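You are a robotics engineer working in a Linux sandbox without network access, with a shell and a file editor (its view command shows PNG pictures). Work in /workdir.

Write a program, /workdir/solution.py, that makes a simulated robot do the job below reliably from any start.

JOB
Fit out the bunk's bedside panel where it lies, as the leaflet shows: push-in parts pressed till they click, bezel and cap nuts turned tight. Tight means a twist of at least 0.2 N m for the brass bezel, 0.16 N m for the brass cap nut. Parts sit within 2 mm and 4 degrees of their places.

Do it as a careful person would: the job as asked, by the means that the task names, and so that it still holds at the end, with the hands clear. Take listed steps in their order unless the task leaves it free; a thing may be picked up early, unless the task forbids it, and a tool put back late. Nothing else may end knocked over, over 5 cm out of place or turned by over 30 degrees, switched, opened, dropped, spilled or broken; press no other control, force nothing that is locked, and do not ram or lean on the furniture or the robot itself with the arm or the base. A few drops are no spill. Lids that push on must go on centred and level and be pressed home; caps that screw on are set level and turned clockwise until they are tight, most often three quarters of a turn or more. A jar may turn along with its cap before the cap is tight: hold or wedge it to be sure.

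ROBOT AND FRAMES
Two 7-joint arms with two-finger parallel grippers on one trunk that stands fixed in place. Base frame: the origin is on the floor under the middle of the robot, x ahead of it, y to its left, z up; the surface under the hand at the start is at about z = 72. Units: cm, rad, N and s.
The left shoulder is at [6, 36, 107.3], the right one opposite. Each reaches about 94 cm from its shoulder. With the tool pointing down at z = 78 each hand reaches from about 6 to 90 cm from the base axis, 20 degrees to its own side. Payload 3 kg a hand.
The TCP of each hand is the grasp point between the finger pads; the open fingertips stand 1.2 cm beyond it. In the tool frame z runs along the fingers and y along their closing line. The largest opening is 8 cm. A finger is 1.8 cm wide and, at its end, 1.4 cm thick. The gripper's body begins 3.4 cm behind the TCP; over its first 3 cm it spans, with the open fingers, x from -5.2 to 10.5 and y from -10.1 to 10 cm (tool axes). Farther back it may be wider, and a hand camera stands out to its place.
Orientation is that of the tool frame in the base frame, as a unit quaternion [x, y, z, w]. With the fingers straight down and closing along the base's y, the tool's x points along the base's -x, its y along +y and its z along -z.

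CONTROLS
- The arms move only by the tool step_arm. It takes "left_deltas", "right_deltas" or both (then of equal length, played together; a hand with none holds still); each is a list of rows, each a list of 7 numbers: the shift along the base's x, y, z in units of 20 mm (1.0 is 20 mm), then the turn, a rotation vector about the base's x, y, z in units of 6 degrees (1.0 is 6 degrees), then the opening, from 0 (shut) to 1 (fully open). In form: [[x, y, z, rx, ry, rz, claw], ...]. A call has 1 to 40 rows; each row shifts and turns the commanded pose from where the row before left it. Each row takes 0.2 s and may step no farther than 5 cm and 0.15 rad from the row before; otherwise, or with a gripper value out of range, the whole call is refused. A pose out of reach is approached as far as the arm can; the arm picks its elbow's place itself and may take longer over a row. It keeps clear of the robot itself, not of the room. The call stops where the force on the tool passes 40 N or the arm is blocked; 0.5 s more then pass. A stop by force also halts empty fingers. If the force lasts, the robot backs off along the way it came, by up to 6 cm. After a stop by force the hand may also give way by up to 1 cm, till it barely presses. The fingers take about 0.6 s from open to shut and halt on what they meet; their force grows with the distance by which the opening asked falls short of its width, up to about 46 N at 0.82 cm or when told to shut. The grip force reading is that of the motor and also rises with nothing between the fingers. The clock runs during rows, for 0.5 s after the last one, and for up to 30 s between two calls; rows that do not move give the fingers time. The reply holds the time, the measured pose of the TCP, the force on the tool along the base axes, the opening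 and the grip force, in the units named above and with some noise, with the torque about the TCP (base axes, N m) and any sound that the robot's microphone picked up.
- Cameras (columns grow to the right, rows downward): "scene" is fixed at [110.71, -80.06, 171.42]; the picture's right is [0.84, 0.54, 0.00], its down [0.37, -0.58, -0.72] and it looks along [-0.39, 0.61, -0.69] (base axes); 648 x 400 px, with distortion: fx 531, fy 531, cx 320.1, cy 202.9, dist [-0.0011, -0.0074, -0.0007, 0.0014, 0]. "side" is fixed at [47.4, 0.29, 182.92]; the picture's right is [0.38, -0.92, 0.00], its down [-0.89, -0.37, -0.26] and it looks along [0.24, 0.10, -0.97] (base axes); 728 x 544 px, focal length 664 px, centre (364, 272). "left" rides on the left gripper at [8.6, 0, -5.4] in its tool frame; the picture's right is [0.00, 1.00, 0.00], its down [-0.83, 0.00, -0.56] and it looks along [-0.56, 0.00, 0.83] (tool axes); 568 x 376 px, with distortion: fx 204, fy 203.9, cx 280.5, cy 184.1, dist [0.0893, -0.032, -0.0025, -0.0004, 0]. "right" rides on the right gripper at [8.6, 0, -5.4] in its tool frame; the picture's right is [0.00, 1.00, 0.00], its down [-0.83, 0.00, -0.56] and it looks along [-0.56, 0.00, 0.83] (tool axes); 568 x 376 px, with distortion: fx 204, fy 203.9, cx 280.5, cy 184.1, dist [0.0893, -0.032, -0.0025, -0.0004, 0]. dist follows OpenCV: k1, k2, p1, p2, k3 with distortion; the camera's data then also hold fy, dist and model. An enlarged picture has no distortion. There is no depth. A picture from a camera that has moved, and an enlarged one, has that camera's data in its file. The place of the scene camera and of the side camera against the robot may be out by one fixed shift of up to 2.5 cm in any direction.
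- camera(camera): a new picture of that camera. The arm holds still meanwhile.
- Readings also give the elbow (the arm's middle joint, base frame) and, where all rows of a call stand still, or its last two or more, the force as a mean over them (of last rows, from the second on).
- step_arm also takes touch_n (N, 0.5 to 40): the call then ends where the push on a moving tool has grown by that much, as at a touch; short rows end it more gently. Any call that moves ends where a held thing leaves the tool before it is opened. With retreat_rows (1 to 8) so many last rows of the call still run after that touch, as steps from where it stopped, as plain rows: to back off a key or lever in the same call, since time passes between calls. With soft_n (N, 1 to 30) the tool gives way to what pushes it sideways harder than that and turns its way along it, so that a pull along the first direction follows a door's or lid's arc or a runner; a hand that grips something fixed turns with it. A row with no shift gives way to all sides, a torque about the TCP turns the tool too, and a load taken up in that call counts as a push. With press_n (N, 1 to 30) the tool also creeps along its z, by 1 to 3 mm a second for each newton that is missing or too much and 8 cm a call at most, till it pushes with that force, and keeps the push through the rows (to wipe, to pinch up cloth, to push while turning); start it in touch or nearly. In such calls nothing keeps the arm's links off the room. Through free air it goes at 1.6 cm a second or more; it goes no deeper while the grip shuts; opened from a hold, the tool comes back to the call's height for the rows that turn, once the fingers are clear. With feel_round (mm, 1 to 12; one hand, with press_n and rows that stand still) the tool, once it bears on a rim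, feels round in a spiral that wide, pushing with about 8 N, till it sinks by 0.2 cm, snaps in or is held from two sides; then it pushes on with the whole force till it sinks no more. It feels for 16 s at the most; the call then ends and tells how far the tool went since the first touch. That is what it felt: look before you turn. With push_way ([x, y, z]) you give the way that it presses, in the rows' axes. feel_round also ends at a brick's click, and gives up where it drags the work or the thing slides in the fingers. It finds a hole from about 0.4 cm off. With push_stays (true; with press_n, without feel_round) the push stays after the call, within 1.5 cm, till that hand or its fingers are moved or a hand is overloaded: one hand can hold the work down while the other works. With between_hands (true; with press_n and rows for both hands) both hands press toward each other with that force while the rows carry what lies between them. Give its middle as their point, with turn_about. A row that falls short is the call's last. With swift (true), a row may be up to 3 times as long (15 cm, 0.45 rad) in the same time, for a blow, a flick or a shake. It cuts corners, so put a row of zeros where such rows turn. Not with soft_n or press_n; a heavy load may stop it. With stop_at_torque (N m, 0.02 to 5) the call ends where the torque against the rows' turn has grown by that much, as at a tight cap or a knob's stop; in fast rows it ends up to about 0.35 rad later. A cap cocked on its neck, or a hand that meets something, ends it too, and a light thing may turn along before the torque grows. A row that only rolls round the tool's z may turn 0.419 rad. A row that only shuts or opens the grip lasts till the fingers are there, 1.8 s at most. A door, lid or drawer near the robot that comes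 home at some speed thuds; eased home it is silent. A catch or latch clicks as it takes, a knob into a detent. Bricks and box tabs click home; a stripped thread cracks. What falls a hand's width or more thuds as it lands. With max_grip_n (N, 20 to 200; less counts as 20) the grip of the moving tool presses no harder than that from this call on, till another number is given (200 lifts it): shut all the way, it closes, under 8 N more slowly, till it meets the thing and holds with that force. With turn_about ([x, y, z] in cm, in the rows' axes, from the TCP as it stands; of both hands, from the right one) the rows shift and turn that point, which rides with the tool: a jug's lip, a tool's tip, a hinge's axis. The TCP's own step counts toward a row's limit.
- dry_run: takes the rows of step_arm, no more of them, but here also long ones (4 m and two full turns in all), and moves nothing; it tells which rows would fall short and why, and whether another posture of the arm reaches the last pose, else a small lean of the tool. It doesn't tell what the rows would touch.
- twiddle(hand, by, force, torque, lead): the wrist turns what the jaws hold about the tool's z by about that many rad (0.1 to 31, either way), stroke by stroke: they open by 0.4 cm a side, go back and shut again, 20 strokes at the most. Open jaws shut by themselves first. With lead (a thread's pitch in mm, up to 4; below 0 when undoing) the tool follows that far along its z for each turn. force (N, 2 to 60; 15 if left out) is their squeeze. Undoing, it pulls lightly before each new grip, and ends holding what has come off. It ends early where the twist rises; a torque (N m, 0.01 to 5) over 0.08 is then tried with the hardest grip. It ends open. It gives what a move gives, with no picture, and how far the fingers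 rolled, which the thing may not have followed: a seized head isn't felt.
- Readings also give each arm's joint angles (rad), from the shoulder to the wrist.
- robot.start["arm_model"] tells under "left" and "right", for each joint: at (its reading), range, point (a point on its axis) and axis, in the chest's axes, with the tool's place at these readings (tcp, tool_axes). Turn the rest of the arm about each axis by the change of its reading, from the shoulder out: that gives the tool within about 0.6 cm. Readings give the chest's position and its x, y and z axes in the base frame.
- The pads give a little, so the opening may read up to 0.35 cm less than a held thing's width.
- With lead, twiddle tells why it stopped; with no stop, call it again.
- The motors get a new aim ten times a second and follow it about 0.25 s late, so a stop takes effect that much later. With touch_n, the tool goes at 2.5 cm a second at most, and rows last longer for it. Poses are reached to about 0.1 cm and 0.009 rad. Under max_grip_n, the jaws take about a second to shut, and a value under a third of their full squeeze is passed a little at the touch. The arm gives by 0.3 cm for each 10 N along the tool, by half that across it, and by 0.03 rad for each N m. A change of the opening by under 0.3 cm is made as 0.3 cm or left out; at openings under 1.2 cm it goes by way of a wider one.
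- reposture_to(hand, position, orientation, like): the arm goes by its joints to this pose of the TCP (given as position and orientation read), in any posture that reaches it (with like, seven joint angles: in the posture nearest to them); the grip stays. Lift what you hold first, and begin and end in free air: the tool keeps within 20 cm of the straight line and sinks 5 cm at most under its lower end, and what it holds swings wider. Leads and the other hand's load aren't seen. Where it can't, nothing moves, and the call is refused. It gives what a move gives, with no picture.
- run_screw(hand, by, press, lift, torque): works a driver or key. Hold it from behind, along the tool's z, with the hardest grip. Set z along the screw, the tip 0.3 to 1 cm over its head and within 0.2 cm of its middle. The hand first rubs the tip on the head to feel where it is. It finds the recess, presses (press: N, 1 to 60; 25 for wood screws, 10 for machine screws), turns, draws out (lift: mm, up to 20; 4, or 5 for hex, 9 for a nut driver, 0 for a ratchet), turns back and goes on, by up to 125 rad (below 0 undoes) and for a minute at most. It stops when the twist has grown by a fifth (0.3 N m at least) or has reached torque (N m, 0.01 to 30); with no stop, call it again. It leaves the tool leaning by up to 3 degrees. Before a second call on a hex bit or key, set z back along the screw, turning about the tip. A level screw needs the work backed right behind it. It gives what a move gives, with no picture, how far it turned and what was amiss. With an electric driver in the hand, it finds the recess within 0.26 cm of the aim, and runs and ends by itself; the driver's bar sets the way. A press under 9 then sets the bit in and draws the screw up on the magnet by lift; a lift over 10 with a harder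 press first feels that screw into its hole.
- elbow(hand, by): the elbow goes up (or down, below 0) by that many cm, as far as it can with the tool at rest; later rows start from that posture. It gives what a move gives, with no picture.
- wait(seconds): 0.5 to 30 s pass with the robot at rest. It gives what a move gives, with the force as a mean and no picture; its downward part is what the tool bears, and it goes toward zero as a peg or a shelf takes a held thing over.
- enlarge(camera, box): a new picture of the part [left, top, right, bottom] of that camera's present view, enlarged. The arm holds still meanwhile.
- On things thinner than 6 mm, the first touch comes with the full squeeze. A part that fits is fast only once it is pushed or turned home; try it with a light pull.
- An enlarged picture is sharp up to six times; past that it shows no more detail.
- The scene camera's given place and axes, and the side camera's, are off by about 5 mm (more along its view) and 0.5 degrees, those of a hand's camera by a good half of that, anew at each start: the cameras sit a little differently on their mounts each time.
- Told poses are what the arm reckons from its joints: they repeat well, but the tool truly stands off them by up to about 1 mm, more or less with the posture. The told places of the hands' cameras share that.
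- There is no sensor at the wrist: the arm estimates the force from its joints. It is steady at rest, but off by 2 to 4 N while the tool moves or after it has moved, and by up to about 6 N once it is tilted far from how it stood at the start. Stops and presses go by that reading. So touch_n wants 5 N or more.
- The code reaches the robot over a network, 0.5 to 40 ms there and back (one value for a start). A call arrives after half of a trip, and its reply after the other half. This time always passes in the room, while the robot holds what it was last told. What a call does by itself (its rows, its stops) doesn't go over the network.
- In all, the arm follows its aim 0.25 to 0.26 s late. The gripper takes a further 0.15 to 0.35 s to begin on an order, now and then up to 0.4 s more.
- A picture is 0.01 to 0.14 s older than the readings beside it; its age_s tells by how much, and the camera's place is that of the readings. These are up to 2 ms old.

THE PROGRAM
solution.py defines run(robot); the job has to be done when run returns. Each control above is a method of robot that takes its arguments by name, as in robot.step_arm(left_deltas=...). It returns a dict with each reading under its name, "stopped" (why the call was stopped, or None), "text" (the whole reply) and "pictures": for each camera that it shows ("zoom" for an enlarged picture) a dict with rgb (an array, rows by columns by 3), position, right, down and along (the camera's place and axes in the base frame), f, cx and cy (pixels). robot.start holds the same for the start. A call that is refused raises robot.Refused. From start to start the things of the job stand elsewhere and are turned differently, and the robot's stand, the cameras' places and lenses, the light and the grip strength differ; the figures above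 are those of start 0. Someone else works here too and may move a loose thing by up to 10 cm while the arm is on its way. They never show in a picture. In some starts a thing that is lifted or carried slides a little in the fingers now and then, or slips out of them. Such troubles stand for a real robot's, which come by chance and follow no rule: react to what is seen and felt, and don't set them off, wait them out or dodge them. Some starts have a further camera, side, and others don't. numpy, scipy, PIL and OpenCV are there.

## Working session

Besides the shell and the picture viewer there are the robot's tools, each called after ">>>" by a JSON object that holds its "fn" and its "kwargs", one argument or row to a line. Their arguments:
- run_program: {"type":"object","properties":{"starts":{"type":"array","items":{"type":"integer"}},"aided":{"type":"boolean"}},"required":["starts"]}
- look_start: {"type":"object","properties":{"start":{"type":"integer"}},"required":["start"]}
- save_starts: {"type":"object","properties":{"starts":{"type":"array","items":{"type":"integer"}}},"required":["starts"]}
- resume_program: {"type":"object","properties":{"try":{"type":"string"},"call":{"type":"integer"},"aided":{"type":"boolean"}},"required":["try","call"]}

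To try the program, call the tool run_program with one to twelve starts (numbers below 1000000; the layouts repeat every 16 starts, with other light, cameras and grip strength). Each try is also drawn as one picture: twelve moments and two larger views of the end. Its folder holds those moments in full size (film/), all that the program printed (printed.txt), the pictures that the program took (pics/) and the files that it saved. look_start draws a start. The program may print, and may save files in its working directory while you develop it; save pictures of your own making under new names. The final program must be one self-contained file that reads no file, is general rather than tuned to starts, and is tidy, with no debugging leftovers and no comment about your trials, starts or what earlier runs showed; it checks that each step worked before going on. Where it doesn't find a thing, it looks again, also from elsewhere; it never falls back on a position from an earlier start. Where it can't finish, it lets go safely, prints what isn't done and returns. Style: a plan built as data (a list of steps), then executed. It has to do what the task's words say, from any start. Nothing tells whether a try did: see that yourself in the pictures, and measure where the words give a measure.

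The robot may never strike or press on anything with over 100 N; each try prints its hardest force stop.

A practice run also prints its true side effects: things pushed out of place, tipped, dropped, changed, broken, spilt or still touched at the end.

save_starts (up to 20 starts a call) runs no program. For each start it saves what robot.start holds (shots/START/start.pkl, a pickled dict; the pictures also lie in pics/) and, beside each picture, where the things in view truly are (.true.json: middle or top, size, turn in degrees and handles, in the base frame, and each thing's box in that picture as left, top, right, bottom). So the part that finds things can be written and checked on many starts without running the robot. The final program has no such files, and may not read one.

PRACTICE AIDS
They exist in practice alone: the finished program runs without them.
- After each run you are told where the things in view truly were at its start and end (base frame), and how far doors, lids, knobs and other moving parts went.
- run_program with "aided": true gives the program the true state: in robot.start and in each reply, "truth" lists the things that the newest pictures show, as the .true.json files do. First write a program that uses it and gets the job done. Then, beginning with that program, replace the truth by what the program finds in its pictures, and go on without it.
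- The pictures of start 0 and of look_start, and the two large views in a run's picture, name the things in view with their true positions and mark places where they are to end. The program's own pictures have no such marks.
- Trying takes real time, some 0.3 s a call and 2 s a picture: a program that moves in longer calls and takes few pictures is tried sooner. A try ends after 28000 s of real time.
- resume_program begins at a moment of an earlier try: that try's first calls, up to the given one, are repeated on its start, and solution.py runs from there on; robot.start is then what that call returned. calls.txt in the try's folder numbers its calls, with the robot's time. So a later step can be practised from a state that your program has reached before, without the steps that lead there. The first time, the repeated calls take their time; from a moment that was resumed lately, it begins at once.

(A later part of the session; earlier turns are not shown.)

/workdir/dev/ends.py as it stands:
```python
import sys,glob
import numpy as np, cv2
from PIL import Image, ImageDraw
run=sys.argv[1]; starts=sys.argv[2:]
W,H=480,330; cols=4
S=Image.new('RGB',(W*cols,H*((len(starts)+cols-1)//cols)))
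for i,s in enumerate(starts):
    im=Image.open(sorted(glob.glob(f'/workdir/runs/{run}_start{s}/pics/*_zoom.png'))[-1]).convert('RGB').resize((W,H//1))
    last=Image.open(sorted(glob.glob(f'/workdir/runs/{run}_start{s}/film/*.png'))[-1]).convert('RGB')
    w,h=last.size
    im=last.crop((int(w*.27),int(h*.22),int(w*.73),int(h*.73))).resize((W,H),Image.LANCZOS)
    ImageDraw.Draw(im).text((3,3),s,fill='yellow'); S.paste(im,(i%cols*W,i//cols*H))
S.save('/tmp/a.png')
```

>>> {"fn": "run_program", "kwargs": {
  "starts": [212,213,214,215,216,217,218,219,220,221,222,223]
}}

```text
start 212: the program ran to its end; ended at 1967 s after 824 calls; force stops 1, the hardest at 40 N; side effects: none; picture: runs/059_start212/film.png
truly, at the start (base frame, cm): opal lens middle [65.0, 32.4, 72.6], turned -151.0 degrees; ledge board middle [83.4, 38.5, 74.9], turned -90.0 degrees; book bar middle [56.2, 3.2, 72.5], turned -94.0 degrees; light can middle [55.3, 35.4, 73.9], turned 91.0 degrees; lamp module middle [54.7, 24.8, 73.4], turned -133.0 degrees; brass bezel middle [70.0, 54.1, 73.5], turned -57.0 degrees; mounting frame middle [80.2, -41.1, 73.7], turned 83.0 degrees; rocker insert middle [62.1, -30.0, 72.8], turned 47.0 degrees; charging insert middle [70.4, -43.3, 73.0], turned -5.0 degrees; dimmer insert middle [60.4, -35.7, 73.2], turned 107.0 degrees; switch cover middle [70.5, -21.4, 72.6], turned 3.0 degrees; dimmer knob middle [71.6, -29.5, 72.8], turned -53.0 degrees; left ledge bracket middle [75.9, 43.5, 76.7], turned -90.0 degrees; brass cap nut middle [57.3, -14.2, 72.9], turned 9.0 degrees; right ledge bracket middle [75.9, 33.5, 76.7], turned -90.0 degrees; brass cap nut middle [69.9, -14.9, 72.9], turned 32.0 degrees
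truly, at the end (base frame, cm): opal lens middle [77.0, 17.0, 77.4], turned 157.0 degrees; ledge board middle [63.2, 11.6, 77.6], turned -90.0 degrees; book bar middle [67.3, 11.5, 80.6], turned -90.0 degrees; light can middle [77.0, 17.0, 74.6], turned 145.0 degrees; lamp module middle [77.0, 17.0, 76.1], turned -7.0 degrees; brass bezel middle [77.0, 17.0, 76.9], turned -54.0 degrees; mounting frame middle [77.5, -2.5, 74.2], turned -90.0 degrees; rocker insert middle [77.5, 0.5, 75.4], turned -90.0 degrees; charging insert middle [77.5, -2.3, 75.4], turned -90.0 degrees; dimmer insert middle [77.5, -5.4, 75.9], turned -90.0 degrees; switch cover middle [77.5, -2.5, 75.7], turned -90.0 degrees; dimmer knob middle [77.5, -5.4, 77.6], turned -85.0 degrees; left ledge bracket middle [65.3, 21.5, 78.0], turned -90.0 degrees; brass cap nut middle [67.3, 21.5, 82.0], turned 57.0 degrees; right ledge bracket middle [65.2, 1.5, 78.0], turned -90.0 degrees; brass cap nut middle [67.2, 1.5, 82.0], turned 36.0 degrees
Going at it again, because the mounting frame slipped out of the fingers.
Going at it again, because the rocker insert slipped out of the fingers.
Going at it again, because the lamp module slipped out of the fingers.
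Going at it again, because the brass bezel slipped out of the fingers.
Going at it again, because the peg slipped out of the fingers.
Going at it again, because the peg slipped out of the fingers.
The panel is fitted out.

start 213: the program ran to its end; ended at 1678 s after 726 calls; force stops 0; side effects: none; picture: runs/059_start213/film.png
truly, at the start (base frame, cm): opal lens middle [61.5, 20.7, 72.6], turned -71.0 degrees; ledge board middle [83.4, 23.5, 74.9], turned -90.0 degrees; book bar middle [56.4, -12.3, 72.5], turned -96.0 degrees; light can middle [92.1, 17.8, 73.9], turned 33.0 degrees; lamp module middle [69.6, 38.2, 73.4], turned 156.0 degrees; brass bezel middle [82.3, 40.3, 73.5], turned 65.0 degrees; mounting frame middle [56.8, -41.1, 73.7], turned -88.0 degrees; rocker insert middle [65.3, -50.6, 72.8], turned 87.0 degrees; charging insert middle [72.5, -33.0, 73.0], turned 62.0 degrees; dimmer insert middle [59.9, -52.3, 73.2], turned 75.0 degrees; switch cover middle [74.4, -58.2, 72.6], turned 39.0 degrees; dimmer knob middle [75.1, -48.5, 72.8], turned 147.0 degrees; left ledge bracket middle [75.9, 28.5, 76.7], turned -90.0 degrees; brass cap nut middle [69.7, -38.4, 72.9], turned 77.0 degrees; right ledge bracket middle [75.9, 18.5, 76.7], turned -90.0 degrees; brass cap nut middle [90.9, -38.2, 72.9], turned 171.0 degrees
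truly, at the end (base frame, cm): opal lens middle [77.0, 1.9, 77.4], turned 23.0 degrees; ledge board middle [63.3, -3.5, 77.6], turned -90.0 degrees; book bar middle [67.3, -3.6, 80.6], turned -90.0 degrees; light can middle [77.1, 1.9, 74.6], turned -158.0 degrees; lamp module middle [77.1, 1.9, 76.1], turned -178.0 degrees; brass bezel middle [77.1, 1.9, 76.9], turned -78.0 degrees; mounting frame middle [77.6, -17.6, 74.2], turned -90.0 degrees; rocker insert middle [77.6, -14.6, 75.4], turned -90.0 degrees; charging insert middle [77.6, -17.4, 75.4], turned -90.0 degrees; dimmer insert middle [77.6, -20.5, 75.9], turned -90.0 degrees; switch cover middle [77.6, -17.6, 75.7], turned -90.0 degrees; dimmer knob middle [77.6, -20.5, 77.6], turned -137.0 degrees; left ledge bracket middle [65.3, 6.4, 78.0], turned -90.0 degrees; brass cap nut middle [67.3, 6.4, 82.0], turned 129.0 degrees; right ledge bracket middle [65.3, -13.6, 78.0], turned -90.0 degrees; brass cap nut middle [67.3, -13.6, 82.0], turned -93.0 degrees
Going at it again, because the peg slipped out of the fingers.
Going at it again, because the peg is not where it was.
The panel is fitted out.

start 214: the program ran to its end; ended at 1897 s after 883 calls; force stops 0; side effects: none; picture: runs/059_start214/film.png
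truly, at the start (base frame, cm): opal lens middle [64.3, 16.3, 72.6], turned 153.0 degrees; ledge board middle [83.4, 18.5, 74.9], turned -90.0 degrees; book bar middle [55.2, -10.4, 72.5], turned -86.0 degrees; light can middle [54.2, 8.3, 73.9], turned -56.0 degrees; lamp module middle [65.6, 29.3, 73.4], turned -40.0 degrees; brass bezel middle [57.7, 27.6, 73.5], turned -98.0 degrees; mounting frame middle [63.1, -41.9, 73.7], turned -68.0 degrees; rocker insert middle [89.5, -56.0, 72.8], turned -111.0 degrees; charging insert middle [56.0, -42.2, 73.0], turned 77.0 degrees; dimmer insert middle [86.6, -25.6, 73.2], turned 62.0 degrees; switch cover middle [72.7, -43.8, 72.6], turned -100.0 degrees; dimmer knob middle [56.3, -49.0, 72.8], turned -178.0 degrees; left ledge bracket middle [75.9, 23.5, 76.7], turned -90.0 degrees; brass cap nut middle [89.0, -41.0, 72.9], turned -131.0 degrees; right ledge bracket middle [75.9, 13.5, 76.7], turned -90.0 degrees; brass cap nut middle [60.8, -66.4, 72.9], turned -38.0 degrees
truly, at the end (base frame, cm): opal lens middle [76.9, -3.0, 77.4], turned 150.0 degrees; ledge board middle [63.2, -8.5, 77.6], turned -90.0 degrees; book bar middle [67.2, -8.5, 80.6], turned -90.0 degrees; light can middle [76.9, -3.0, 74.6], turned 0.0 degrees; lamp module middle [76.9, -3.0, 76.1], turned 16.0 degrees; brass bezel middle [76.9, -3.0, 76.9], turned 174.0 degrees; mounting frame middle [77.4, -22.6, 74.2], turned -90.0 degrees; rocker insert middle [77.4, -19.6, 75.4], turned -90.0 degrees; charging insert middle [77.4, -22.4, 75.4], turned -90.0 degrees; dimmer insert middle [77.4, -25.5, 75.9], turned -90.0 degrees; switch cover middle [77.4, -22.6, 75.7], turned -90.0 degrees; dimmer knob middle [77.4, -25.5, 77.6],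 turned -148.0 degrees; left ledge bracket middle [65.2, 1.4, 78.0], turned -90.0 degrees; brass cap nut middle [67.2, -18.6, 82.0], turned -171.0 degrees; right ledge bracket middle [65.2, -18.6, 78.0], turned -90.0 degrees; brass cap nut middle [67.2, 1.4, 82.0], turned -16.0 degrees
Going at it again, because the switch cover slipped out of the fingers.
Going at it again, because the book bar slipped out of the fingers.
Going at it again, because the peg cannot be put in with this grip.
Going at it again, because the peg slipped out of the fingers.
The panel is fitted out.

start 215: the program ran to its end; ended at 1711 s after 746 calls; force stops 0; side effects: none; picture: runs/059_start215/film.png
truly, at the start (base frame, cm): opal lens middle [90.5, 35.6, 72.6], turned -49.0 degrees; ledge board middle [83.4, 38.5, 74.9], turned -90.0 degrees; book bar middle [56.3, 9.1, 72.5], turned -92.0 degrees; light can middle [61.7, 50.2, 73.9], turned -112.0 degrees; lamp module middle [56.4, 24.5, 73.4], turned -96.0 degrees; brass bezel middle [62.0, 34.3, 73.5], turned -172.0 degrees; mounting frame middle [59.0, -43.2, 73.7], turned 33.0 degrees; rocker insert middle [57.9, -23.0, 72.8], turned -9.0 degrees; charging insert middle [70.1, -38.4, 73.0], turned 12.0 degrees; dimmer insert middle [60.2, -33.4, 73.2], turned -153.0 degrees; switch cover middle [78.8, -39.0, 72.6], turned -90.0 degrees; dimmer knob middle [62.9, -25.7, 72.8], turned 148.0 degrees; left ledge bracket middle [75.9, 43.5, 76.7], turned -90.0 degrees; brass cap nut middle [56.2, -11.7, 72.9], turned 126.0 degrees; right ledge bracket middle [75.9, 33.5, 76.7], turned -90.0 degrees; brass cap nut middle [63.2, -20.6, 72.9], turned 144.0 degrees
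truly, at the end (base frame, cm): opal lens middle [76.9, 17.0, 77.5], turned 78.0 degrees; ledge board middle [63.2, 11.5, 77.6], turned -90.0 degrees; book bar middle [67.2, 11.5, 80.6], turned -90.0 degrees; light can middle [76.9, 16.9, 74.6], turned 158.0 degrees; lamp module middle [76.9, 16.9, 76.1], turned -163.0 degrees; brass bezel middle [76.9, 16.9, 76.9], turned 109.0 degrees; mounting frame middle [77.5, -2.6, 74.2], turned -90.0 degrees; rocker insert middle [77.5, 0.4, 75.4], turned -90.0 degrees; charging insert middle [77.5, -2.4, 75.4], turned -90.0 degrees; dimmer insert middle [77.5, -5.5, 75.9], turned -90.0 degrees; switch cover middle [77.5, -2.6, 75.7], turned -90.0 degrees; dimmer knob middle [77.5, -5.5, 77.6], turned 102.0 degrees; left ledge bracket middle [65.2, 21.4, 78.0], turned -90.0 degrees; brass cap nut middle [67.2, 21.4, 82.0], turned 117.0 degrees; right ledge bracket middle [65.2, 1.4, 78.0], turned -90.0 degrees; brass cap nut middle [67.2, 1.4, 82.0], turned 132.0 degrees
Going at it again, because the light can slipped out of the fingers.
Going at it again, because the book bar slipped out of the fingers.
The panel is fitted out.

start 216: the program ran to its end; ended at 1845 s after 796 calls; force stops 0; side effects: none; picture: runs/059_start216/film.png
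truly, at the start (base frame, cm): opal lens middle [67.4, 41.2, 72.6], turned -117.0 degrees; ledge board middle [83.4, 33.5, 74.9], turned -90.0 degrees; book bar middle [56.2, 14.3, 72.5], turned 84.0 degrees; light can middle [62.6, 33.2, 73.9], turned -91.0 degrees; lamp module middle [62.7, 49.6, 73.4], turned 60.0 degrees; brass bezel middle [93.4, 41.1, 73.5], turned 11.0 degrees; mounting frame middle [57.0, -29.1, 73.7], turned -100.0 degrees; rocker insert middle [69.6, -33.0, 72.8], turned -86.0 degrees; charging insert middle [57.1, -16.3, 73.0], turned -80.0 degrees; dimmer insert middle [86.5, -23.0, 73.2], turned -137.0 degrees; switch cover middle [71.8, -47.3, 72.6], turned 106.0 degrees; dimmer knob middle [63.5, -35.9, 72.8], turned -129.0 degrees; left ledge bracket middle [75.9, 38.5, 76.7], turned -90.0 degrees; brass cap nut middle [69.0, -21.9, 72.9], turned -124.0 degrees; right ledge bracket middle [75.9, 28.5, 76.7], turned -90.0 degrees; brass cap nut middle [92.5, -34.2, 72.9], turned -155.0 degrees
truly, at the end (base frame, cm): opal lens middle [76.9, 12.1, 77.4], turned 168.0 degrees; ledge board middle [63.1, 6.7, 77.6], turned -90.0 degrees; book bar middle [67.1, 6.6, 80.6], turned 90.0 degrees; light can middle [76.9, 12.1, 74.6], turned -135.0 degrees; lamp module middle [76.9, 12.1, 76.1], turned -17.0 degrees; brass bezel middle [76.9, 12.1, 76.9], turned 43.0 degrees; mounting frame middle [77.4, -7.4, 74.2], turned -90.0 degrees; rocker insert middle [77.4, -4.4, 75.4], turned -90.0 degrees; charging insert middle [77.4, -7.2, 75.4], turned -90.0 degrees; dimmer insert middle [77.4, -10.3, 75.9], turned -90.0 degrees; switch cover middle [77.4, -7.4, 75.7], turned -90.0 degrees; dimmer knob middle [77.4, -10.3, 77.6], turned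 -23.0 degrees; left ledge bracket middle [65.2, 16.6, 78.0], turned -90.0 degrees; brass cap nut middle [67.2, -3.4, 82.0], turned -9.0 degrees; right ledge bracket middle [65.2, -3.4, 78.0], turned -90.0 degrees; brass cap nut middle [67.2, 16.6, 82.0], turned -62.0 degrees
Going at it again, because the peg was not gripped.
Going at it again, because the brass cap nut is not where it was.
The panel is fitted out.

start 217: the program ran to its end; ended at 1654 s after 733 calls; force stops 1, the hardest at 40 N; side effects: none; picture: runs/059_start217/film.png
truly, at the start (base frame, cm): opal lens middle [91.7, 24.6, 72.6], turned -176.0 degrees; ledge board middle [83.4, 23.5, 74.9], turned -90.0 degrees; book bar middle [55.1, -6.4, 72.5], turned -102.0 degrees; light can middle [78.7, 40.5, 73.9], turned -103.0 degrees; lamp module middle [62.1, 27.1, 73.4], turned 116.0 degrees; brass bezel middle [65.0, 36.9, 73.5], turned -101.0 degrees; mounting frame middle [56.6, -35.1, 73.7], turned -91.0 degrees; rocker insert middle [75.9, -60.5, 72.8], turned -18.0 degrees; charging insert middle [92.9, -36.1, 73.0], turned -144.0 degrees; dimmer insert middle [83.7, -53.4, 73.2], turned -38.0 degrees; switch cover middle [65.0, -39.5, 72.6], turned -94.0 degrees; dimmer knob middle [75.0, -50.3, 72.8], turned -61.0 degrees; left ledge bracket middle [75.9, 28.5, 76.7], turned -90.0 degrees; brass cap nut middle [73.7, -45.2, 72.9], turned -99.0 degrees; right ledge bracket middle [75.9, 18.5, 76.7], turned -90.0 degrees; brass cap nut middle [65.0, -29.9, 72.9], turned 68.0 degrees
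truly, at the end (base frame, cm): opal lens middle [76.9, 2.1, 77.5], turned -145.0 degrees; ledge board middle [63.2, -3.5, 77.6], turned 90.0 degrees; book bar middle [67.2, -3.5, 80.6], turned -90.0 degrees; light can middle [77.0, 2.0, 74.6], turned 153.0 degrees; lamp module middle [77.0, 2.0, 76.1], turned 90.0 degrees; brass bezel middle [77.0, 2.0, 76.9], turned -171.0 degrees; mounting frame middle [77.5, -17.5, 74.2], turned -90.0 degrees; rocker insert middle [77.5, -14.5, 75.4], turned -90.0 degrees; charging insert middle [77.5, -17.3, 75.4], turned -90.0 degrees; dimmer insert middle [77.5, -20.4, 75.9], turned -90.0 degrees; switch cover middle [77.5, -17.5, 75.7], turned -90.0 degrees; dimmer knob middle [77.5, -20.4, 77.6], turned -61.0 degrees; left ledge bracket middle [65.2, 6.5, 78.0], turned -90.0 degrees; brass cap nut middle [67.2, 6.5, 82.0], turned -94.0 degrees; right ledge bracket middle [65.3, -13.5, 78.0], turned -90.0 degrees; brass cap nut middle [67.3, -13.5, 82.0], turned 89.0 degrees
Going at it again, because the light can is not where it was.
The panel is fitted out.

start 218: the program ran to its end; ended at 1624 s after 693 calls; force stops 1, the hardest at 40 N; side effects: none; picture: runs/059_start218/film.png
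truly, at the start (base frame, cm): opal lens middle [55.6, 18.1, 72.6], turned -23.0 degrees; ledge board middle [83.4, 28.5, 74.9], turned -90.0 degrees; book bar middle [57.9, -6.8, 72.5], turned -91.0 degrees; light can middle [61.6, 28.5, 73.9], turned -26.0 degrees; lamp module middle [63.5, 19.7, 73.4], turned -92.0 degrees; brass bezel middle [74.9, 46.0, 73.5], turned 178.0 degrees; mounting frame middle [62.5, -56.4, 73.7], turned 35.0 degrees; rocker insert middle [74.1, -26.9, 72.8], turned 92.0 degrees; charging insert middle [55.8, -26.0, 73.0], turned 77.0 degrees; dimmer insert middle [88.9, -31.3, 73.2], turned 55.0 degrees; switch cover middle [63.3, -30.8, 72.6], turned -95.0 degrees; dimmer knob middle [78.6, -43.5, 72.8], turned -123.0 degrees; left ledge bracket middle [75.9, 33.5, 76.7], turned -90.0 degrees; brass cap nut middle [53.6, -50.5, 72.9], turned 4.0 degrees; right ledge bracket middle [75.9, 23.5, 76.7], turned -90.0 degrees; brass cap nut middle [77.5, -49.0, 72.9], turned -110.0 degrees
truly, at the end (base frame, cm): opal lens middle [76.9, 6.9, 77.5], turned 66.0 degrees; ledge board middle [63.2, 1.6, 77.6], turned -90.0 degrees; book bar middle [67.2, 1.4, 80.6], turned -90.0 degrees; light can middle [76.9, 7.0, 74.6], turned -119.0 degrees; lamp module middle [76.9, 7.0, 76.1], turned -91.0 degrees; brass bezel middle [76.9, 7.0, 76.9], turned -146.0 degrees; mounting frame middle [77.5, -12.5, 74.2], turned -90.0 degrees; rocker insert middle [77.5, -9.5, 75.4], turned -90.0 degrees; charging insert middle [77.5, -12.3, 75.4], turned -90.0 degrees; dimmer insert middle [77.5, -15.4, 75.9], turned -90.0 degrees; switch cover middle [77.5, -12.5, 75.7], turned -90.0 degrees; dimmer knob middle [77.5, -15.4, 77.6], turned -139.0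 degrees; left ledge bracket middle [65.2, 11.5, 78.0], turned -90.0 degrees; brass cap nut middle [67.2, -8.5, 82.0], turned 69.0 degrees; right ledge bracket middle [65.2, -8.5, 78.0], turned -90.0 degrees; brass cap nut middle [67.2, 11.5, 82.0], turned 19.0 degrees
Going at it again, because the dimmer insert is not where it was.
The panel is fitted out.

start 219: the program ran to its end; ended at 1631 s after 717 calls; force stops 0; side effects: none; picture: runs/059_start219/film.png
truly, at the start (base frame, cm): opal lens middle [64.6, 19.3, 72.6], turned -106.0 degrees; ledge board middle [83.4, 28.5, 74.9], turned -90.0 degrees; book bar middle [56.9, 2.1, 72.5], turned -81.0 degrees; light can middle [56.5, 21.4, 73.9], turned 80.0 degrees; lamp module middle [66.2, 28.6, 73.4], turned -56.0 degrees; brass bezel middle [65.4, 43.2, 73.5], turned 24.0 degrees; mounting frame middle [59.6, -30.5, 73.7], turned -86.0 degrees; rocker insert middle [64.9, -56.6, 72.8], turned -16.0 degrees; charging insert middle [56.0, -47.9, 73.0], turned -21.0 degrees; dimmer insert middle [61.1, -40.8, 73.2], turned -97.0 degrees; switch cover middle [83.8, -47.5, 72.6], turned -41.0 degrees; dimmer knob middle [72.0, -48.9, 72.8], turned 174.0 degrees; left ledge bracket middle [75.9, 33.5, 76.7], turned -90.0 degrees; brass cap nut middle [57.8, -18.3, 72.9], turned -15.0 degrees; right ledge bracket middle [75.9, 23.5, 76.7], turned -90.0 degrees; brass cap nut middle [72.2, -43.6, 72.9], turned -16.0 degrees
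truly, at the end (base frame, cm): opal lens middle [76.9, 6.9, 77.5], turned 121.0 degrees; ledge board middle [63.2, 1.6, 77.6], turned -90.0 degrees; book bar middle [67.2, 1.6, 80.6], turned -90.0 degrees; light can middle [76.9, 7.0, 74.6], turned -157.0 degrees; lamp module middle [76.9, 7.0, 76.2], turned 33.0 degrees; brass bezel middle [76.9, 7.0, 76.9], turned -92.0 degrees; mounting frame middle [77.4, -12.4, 74.2], turned -90.0 degrees; rocker insert middle [77.4, -9.4, 75.4], turned -90.0 degrees; charging insert middle [77.4, -12.2, 75.4], turned -90.0 degrees; dimmer insert middle [77.4, -15.3, 75.9], turned -90.0 degrees; switch cover middle [77.4, -12.4, 75.7], turned -90.0 degrees; dimmer knob middle [77.4, -15.3, 77.6], turned -140.0 degrees; left ledge bracket middle [65.2, 11.6, 78.0], turned -90.0 degrees; brass cap nut middle [67.2, 11.6, 82.0], turned 155.0 degrees; right ledge bracket middle [65.2, -8.4, 78.0], turned -90.0 degrees; brass cap nut middle [67.2, -8.4, 82.0], turned 64.0 degrees
Going at it again, because the lamp module is not where it was.
The panel is fitted out.

start 220: the program ran to its end; ended at 1516 s after 681 calls; force stops 0; side effects: none; picture: runs/059_start220/film.png
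truly, at the start (base frame, cm): opal lens middle [78.8, 44.6, 72.6], turned 3.0 degrees; ledge board middle [83.4, 28.5, 74.9], turned -90.0 degrees; book bar middle [56.8, 8.0, 72.5], turned -87.0 degrees; light can middle [62.5, 26.9, 73.9], turned -85.0 degrees; lamp module middle [58.7, 38.7, 73.4], turned -78.0 degrees; brass bezel middle [67.1, 42.9, 73.5], turned -180.0 degrees; mounting frame middle [60.3, -31.3, 73.7], turned -79.0 degrees; rocker insert middle [66.0, -50.9, 72.8], turned 55.0 degrees; charging insert middle [88.5, -45.8, 73.0], turned 96.0 degrees; dimmer insert middle [74.6, -53.4, 73.2], turned 40.0 degrees; switch cover middle [64.5, -43.2, 72.6], turned 14.0 degrees; dimmer knob middle [54.3, -25.5, 72.8], turned -5.0 degrees; left ledge bracket middle [75.9, 33.5, 76.7], turned -90.0 degrees; brass cap nut middle [90.1, -36.6, 72.9], turned -39.0 degrees; right ledge bracket middle [75.9, 23.5, 76.7], turned -90.0 degrees; brass cap nut middle [53.9, -18.3, 72.9], turned 45.0 degrees
truly, at the end (base frame, cm): opal lens middle [76.9, 7.1, 77.5], turned -132.0 degrees; ledge board middle [63.2, 1.7, 77.6], turned -90.0 degrees; book bar middle [67.2, 1.6, 80.6], turned -90.0 degrees; light can middle [76.9, 7.1, 74.6], turned 152.0 degrees; lamp module middle [76.9, 7.1, 76.1], turned -122.0 degrees; brass bezel middle [76.9, 7.1, 76.9], turned -175.0 degrees; mounting frame middle [77.5, -12.4, 74.2], turned -90.0 degrees; rocker insert middle [77.5, -9.4, 75.4], turned -90.0 degrees; charging insert middle [77.5, -12.2, 75.4], turned -90.0 degrees; dimmer insert middle [77.5, -15.3, 75.9], turned -90.0 degrees; switch cover middle [77.5, -12.4, 75.7], turned -90.0 degrees; dimmer knob middle [77.5, -15.3, 77.6], turned 55.0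 degrees; left ledge bracket middle [65.2, 11.6, 78.0], turned -90.0 degrees; brass cap nut middle [67.2, -8.4, 82.0], turned -61.0 degrees; right ledge bracket middle [65.2, -8.4, 78.0], turned -90.0 degrees; brass cap nut middle [67.2, 11.6, 82.0], turned 80.0 degrees
The panel is fitted out.

start 221: the program ran to its end; ended at 1777 s after 762 calls; force stops 0; side effects: none; picture: runs/059_start221/film.png
truly, at the start (base frame, cm): opal lens middle [60.3, 45.2, 72.6], turned 104.0 degrees; ledge board middle [83.4, 28.5, 74.9], turned -90.0 degrees; book bar middle [55.8, -7.3, 72.5], turned -101.0 degrees; light can middle [56.3, 14.1, 73.9], turned -85.0 degrees; lamp module middle [66.5, 25.2, 73.4], turned 121.0 degrees; brass bezel middle [57.5, 24.6, 73.5], turned -71.0 degrees; mounting frame middle [56.3, -27.6, 73.7], turned -92.0 degrees; rocker insert middle [75.1, -42.6, 72.8], turned 62.0 degrees; charging insert middle [81.6, -49.4, 73.0], turned 178.0 degrees; dimmer insert middle [57.7, -50.1, 73.2], turned -31.0 degrees; switch cover middle [91.4, -30.0, 72.6], turned 178.0 degrees; dimmer knob middle [56.9, -40.6, 72.8], turned 3.0 degrees; left ledge bracket middle [75.9, 33.5, 76.7], turned -90.0 degrees; brass cap nut middle [64.7, -47.9, 72.9], turned 44.0 degrees; right ledge bracket middle [75.9, 23.5, 76.7], turned -90.0 degrees; brass cap nut middle [72.9, -26.9, 72.9], turned 169.0 degrees
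truly, at the end (base frame, cm): opal lens middle [76.9, 7.0, 77.4], turned 32.0 degrees; ledge board middle [63.3, 1.4, 77.6], turned 90.0 degrees; book bar middle [67.2, 1.5, 80.6], turned -90.0 degrees; light can middle [76.9, 7.0, 74.6], turned 141.0 degrees; lamp module middle [76.9, 7.0, 76.1], turned 49.0 degrees; brass bezel middle [76.9, 7.0, 76.9], turned -130.0 degrees; rocker insert middle [77.4, -9.5, 75.4], turned -90.0 degrees; charging insert middle [77.4, -12.3, 75.4], turned -90.0 degrees; dimmer insert middle [77.4, -15.4, 75.9], turned -90.0 degrees; switch cover middle [77.4, -12.5, 75.7], turned -90.0 degrees; dimmer knob middle [77.4, -15.4, 77.6], turned 48.0 degrees; left ledge bracket middle [65.3, 11.5, 78.0], turned -90.0 degrees; brass cap nut middle [67.2, -8.5, 82.0], turned 68.0 degrees; right ledge bracket middle [65.2, -8.5, 78.0], turned -90.0 degrees; brass cap nut middle [67.3, 11.5, 82.0], turned -114.0 degrees; turned peg middle [65.8, -18.5, 77.1], turned -17.0 degrees
Going at it again, because the mounting frame slipped out of the fingers.
Going at it again, because the charging insert is not where it was.
Going at it again, because the ledge board slipped out of the fingers.
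The panel is fitted out.

start 222: the program ran to its end; ended at 1565 s after 704 calls; force stops 0; side effects: none; picture: runs/059_start222/film.png
truly, at the start (base frame, cm): opal lens middle [92.6, 30.5, 72.6], turned -50.0 degrees; ledge board middle [83.4, 28.5, 74.9], turned -90.0 degrees; book bar middle [57.2, 1.7, 72.5], turned -97.0 degrees; light can middle [64.8, 21.2, 73.9], turned 124.0 degrees; lamp module middle [66.6, 31.2, 73.4], turned -135.0 degrees; brass bezel middle [58.1, 37.3, 73.5], turned 127.0 degrees; mounting frame middle [58.6, -28.7, 73.7], turned -60.0 degrees; rocker insert middle [55.4, -40.4, 72.8], turned 168.0 degrees; charging insert middle [87.1, -16.0, 73.0], turned 68.0 degrees; dimmer insert middle [63.3, -43.5, 73.2], turned -10.0 degrees; switch cover middle [71.4, -32.5, 72.6], turned -101.0 degrees; dimmer knob middle [82.0, -44.3, 72.8], turned 138.0 degrees; left ledge bracket middle [75.9, 33.5, 76.7], turned -90.0 degrees; brass cap nut middle [67.4, -49.3, 72.9], turned -171.0 degrees; right ledge bracket middle [75.9, 23.5, 76.7], turned -90.0 degrees; brass cap nut middle [59.2, -54.8, 72.9], turned -140.0 degrees
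truly, at the end (base frame, cm): opal lens middle [76.9, 6.9, 77.4], turned -65.0 degrees; ledge board middle [63.1, 1.6, 77.6], turned -90.0 degrees; book bar middle [67.2, 1.5, 80.6], turned -90.0 degrees; light can middle [76.9, 7.0, 74.6], turned 20.0 degrees; lamp module middle [76.9, 7.0, 76.1], turned -91.0 degrees; brass bezel middle [76.9, 7.0, 76.9], turned 117.0 degrees; mounting frame middle [77.4, -12.5, 74.2], turned -90.0 degrees; rocker insert middle [77.4, -9.5, 75.4], turned -90.0 degrees; charging insert middle [77.4, -12.3, 75.4], turned -90.0 degrees; dimmer insert middle [77.4, -15.4, 75.9], turned -90.0 degrees; switch cover middle [77.4, -12.5, 75.7], turned -90.0 degrees; dimmer knob middle [77.4, -15.4, 77.6], turned 109.0 degrees; left ledge bracket middle [65.2, 11.5, 78.0], turned -90.0 degrees; brass cap nut middle [67.2, 11.5, 82.0], turned -117.0 degrees; right ledge bracket middle [65.2, -8.5, 78.0], turned -90.0 degrees; brass cap nut middle [67.2, -8.5, 82.0], turned -102.0 degrees
The panel is fitted out.

start 223: the program ran to its end; ended at 1574 s after 706 calls; force stops 0; side effects: none; picture: runs/059_start223/film.png
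truly, at the start (base frame, cm): opal lens middle [60.8, 40.8, 72.6], turned 168.0 degrees; ledge board middle [83.4, 33.5, 74.9], turned -90.0 degrees; book bar middle [56.0, -2.7, 72.5], turned -82.0 degrees; light can middle [60.4, 51.9, 73.9], turned -115.0 degrees; lamp module middle [68.0, 39.9, 73.4], turned -25.0 degrees; brass bezel middle [59.1, 29.6, 73.5], turned 32.0 degrees; mounting frame middle [57.5, -28.3, 73.7], turned -170.0 degrees; rocker insert middle [56.6, -44.7, 72.8], turned 36.0 degrees; charging insert middle [70.0, -24.5, 73.0], turned -59.0 degrees; dimmer insert middle [58.5, -39.0, 73.2], turned 179.0 degrees; switch cover middle [90.7, -28.3, 72.6], turned 104.0 degrees; dimmer knob middle [53.3, -19.1, 72.8], turned 67.0 degrees; left ledge bracket middle [75.9, 38.5, 76.7], turned -90.0 degrees; brass cap nut middle [82.3, -37.1, 72.9], turned -91.0 degrees; right ledge bracket middle [75.9, 28.5, 76.7], turned -90.0 degrees; brass cap nut middle [74.8, -49.5, 72.9], turned 152.0 degrees
truly, at the end (base frame, cm): opal lens middle [76.8, 11.9, 77.5], turned -177.0 degrees; ledge board middle [63.2, 6.6, 77.6], turned -90.0 degrees; book bar middle [67.2, 6.5, 80.6], turned -90.0 degrees; light can middle [76.9, 12.0, 74.6], turned -131.0 degrees; lamp module middle [76.9, 12.0, 76.1], turned -105.0 degrees; brass bezel middle [76.9, 12.0, 76.9], turned 78.0 degrees; mounting frame middle [77.4, -7.5, 74.2], turned -90.0 degrees; rocker insert middle [77.4, -4.5, 75.4], turned -90.0 degrees; charging insert middle [77.4, -7.3, 75.4], turned -90.0 degrees; dimmer insert middle [77.4, -10.4, 75.9], turned -90.0 degrees; switch cover middle [77.4, -7.5, 75.7], turned -90.0 degrees; dimmer knob middle [77.4, -10.4, 77.6], turned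 -176.0 degrees; left ledge bracket middle [65.2, 16.5, 78.0], turned -90.0 degrees; brass cap nut middle [67.2, -3.5, 82.0], turned -39.0 degrees; right ledge bracket middle [65.2, -3.5, 78.0], turned -90.0 degrees; brass cap nut middle [67.2, 16.5, 82.0], turned 124.0 degrees
The panel is fitted out.
```

```bash
cd /workdir && md5sum solution.py keep/final_d.py runs/059_start2{12,23}/solution.py && grep -c "" solution.py && grep -nE "open\(|pickle|truth|DEV|TODO" solution.py | head; cat runs/059_start*/printed.txt | sed 's/because the .* \(slipped\|is not where\|was not\|cannot\)/\1/' | sort | uniq -c; grep -l slipped runs/059_start*/printed.txt | wc -l; python3 dev/ends.py 059 212 213 214 215 216 217 218 219 220 221 222 223 && python3 - <<'E'
import glob
from PIL import Image, ImageDraw
W,H=340,225
S=Image.new('RGB',(W*4,H*3))
for i,s in enumerate(range(212,224)):
    f=max(glob.glob(f'/workdir/runs/059_start{s}/pics/*_zoom.png'),key=lambda f:int(f.split('/')[-1].split('_')[0]))
    im=Image.open(f).convert('RGB').resize((W,H)); ImageDraw.Draw(im).text((3,3),str(s),fill='red'); S.paste(im,(i%4*W,i//4*H))
S.save('/tmp/b.png')
E
```

```text
f973000d8ad750dea76c6a73fade5ff7  solution.py
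f973000d8ad750dea76c6a73fade5ff7  keep/final_d.py
f973000d8ad750dea76c6a73fade5ff7  runs/059_start212/solution.py
f973000d8ad750dea76c6a73fade5ff7  runs/059_start223/solution.py
2427
      1 Going at it again, cannot be put in with this grip.
      6 Going at it again, is not where it was.
     14 Going at it again, slipped out of the fingers.
      1 Going at it again, was not gripped.
     12 The panel is fitted out.
5
```

View /tmp/a.png

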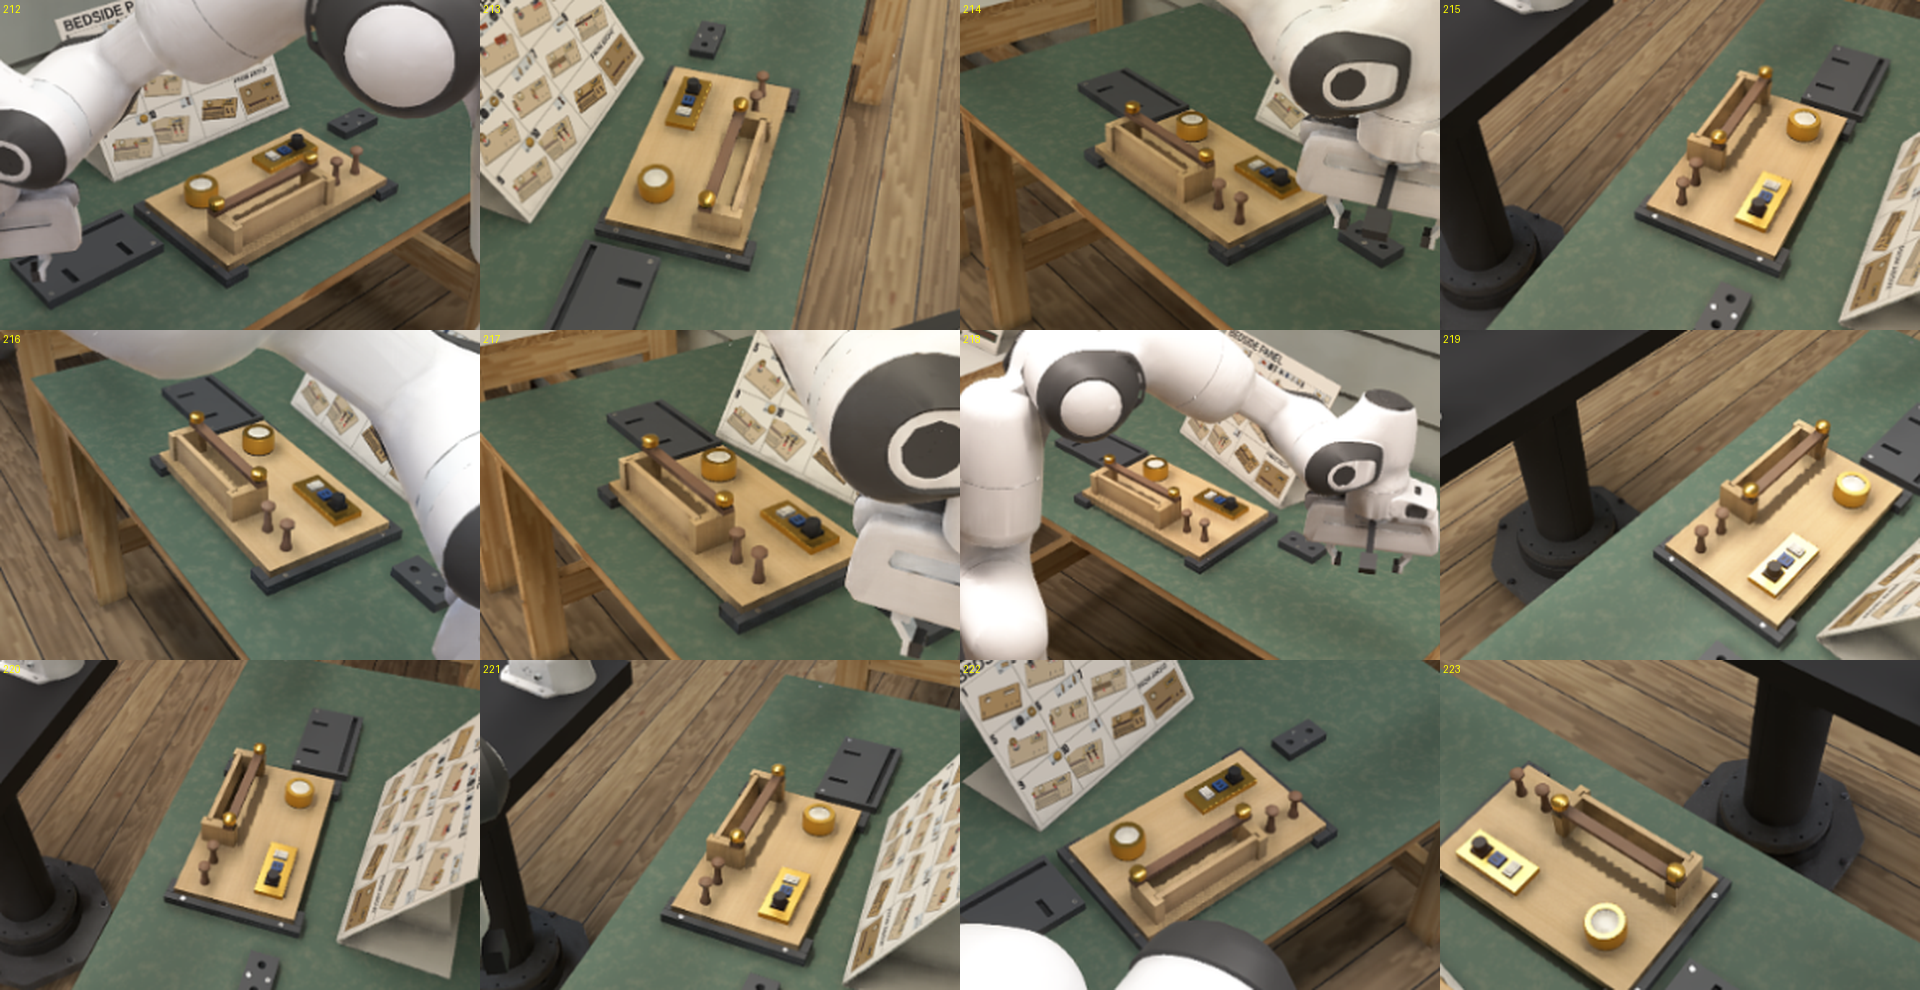

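View /tmp/b.png

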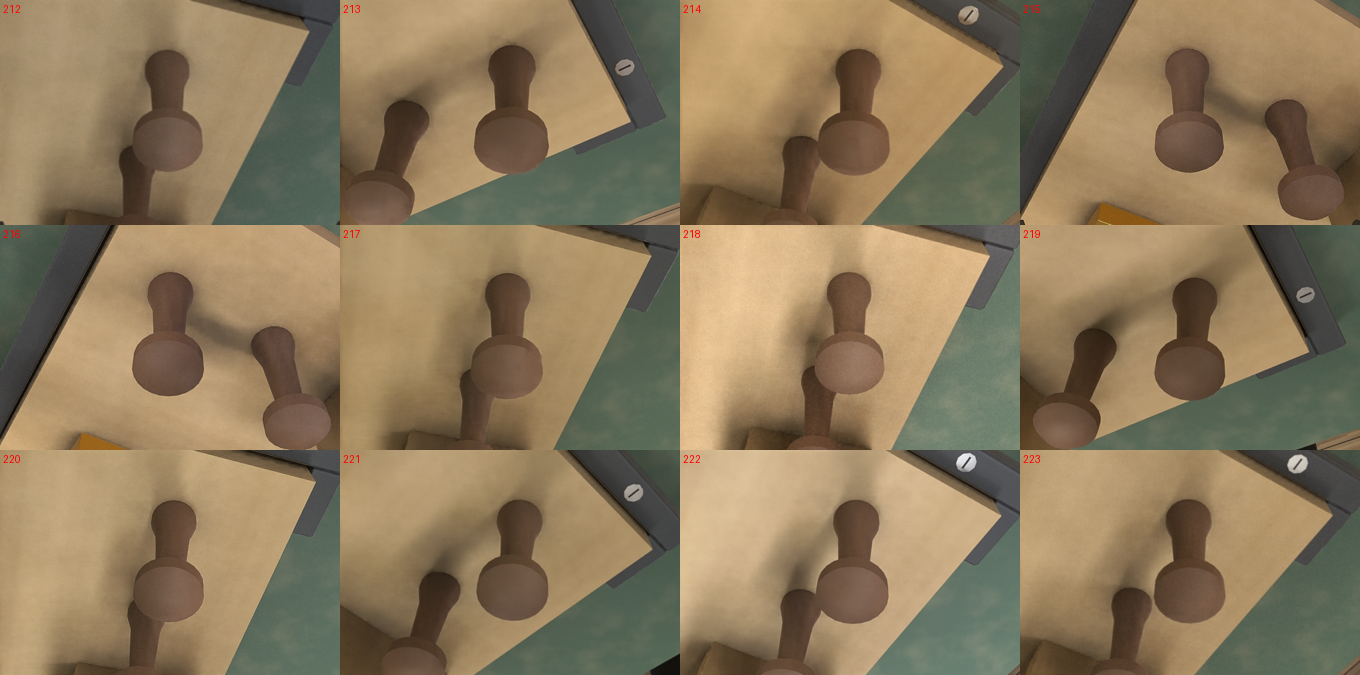

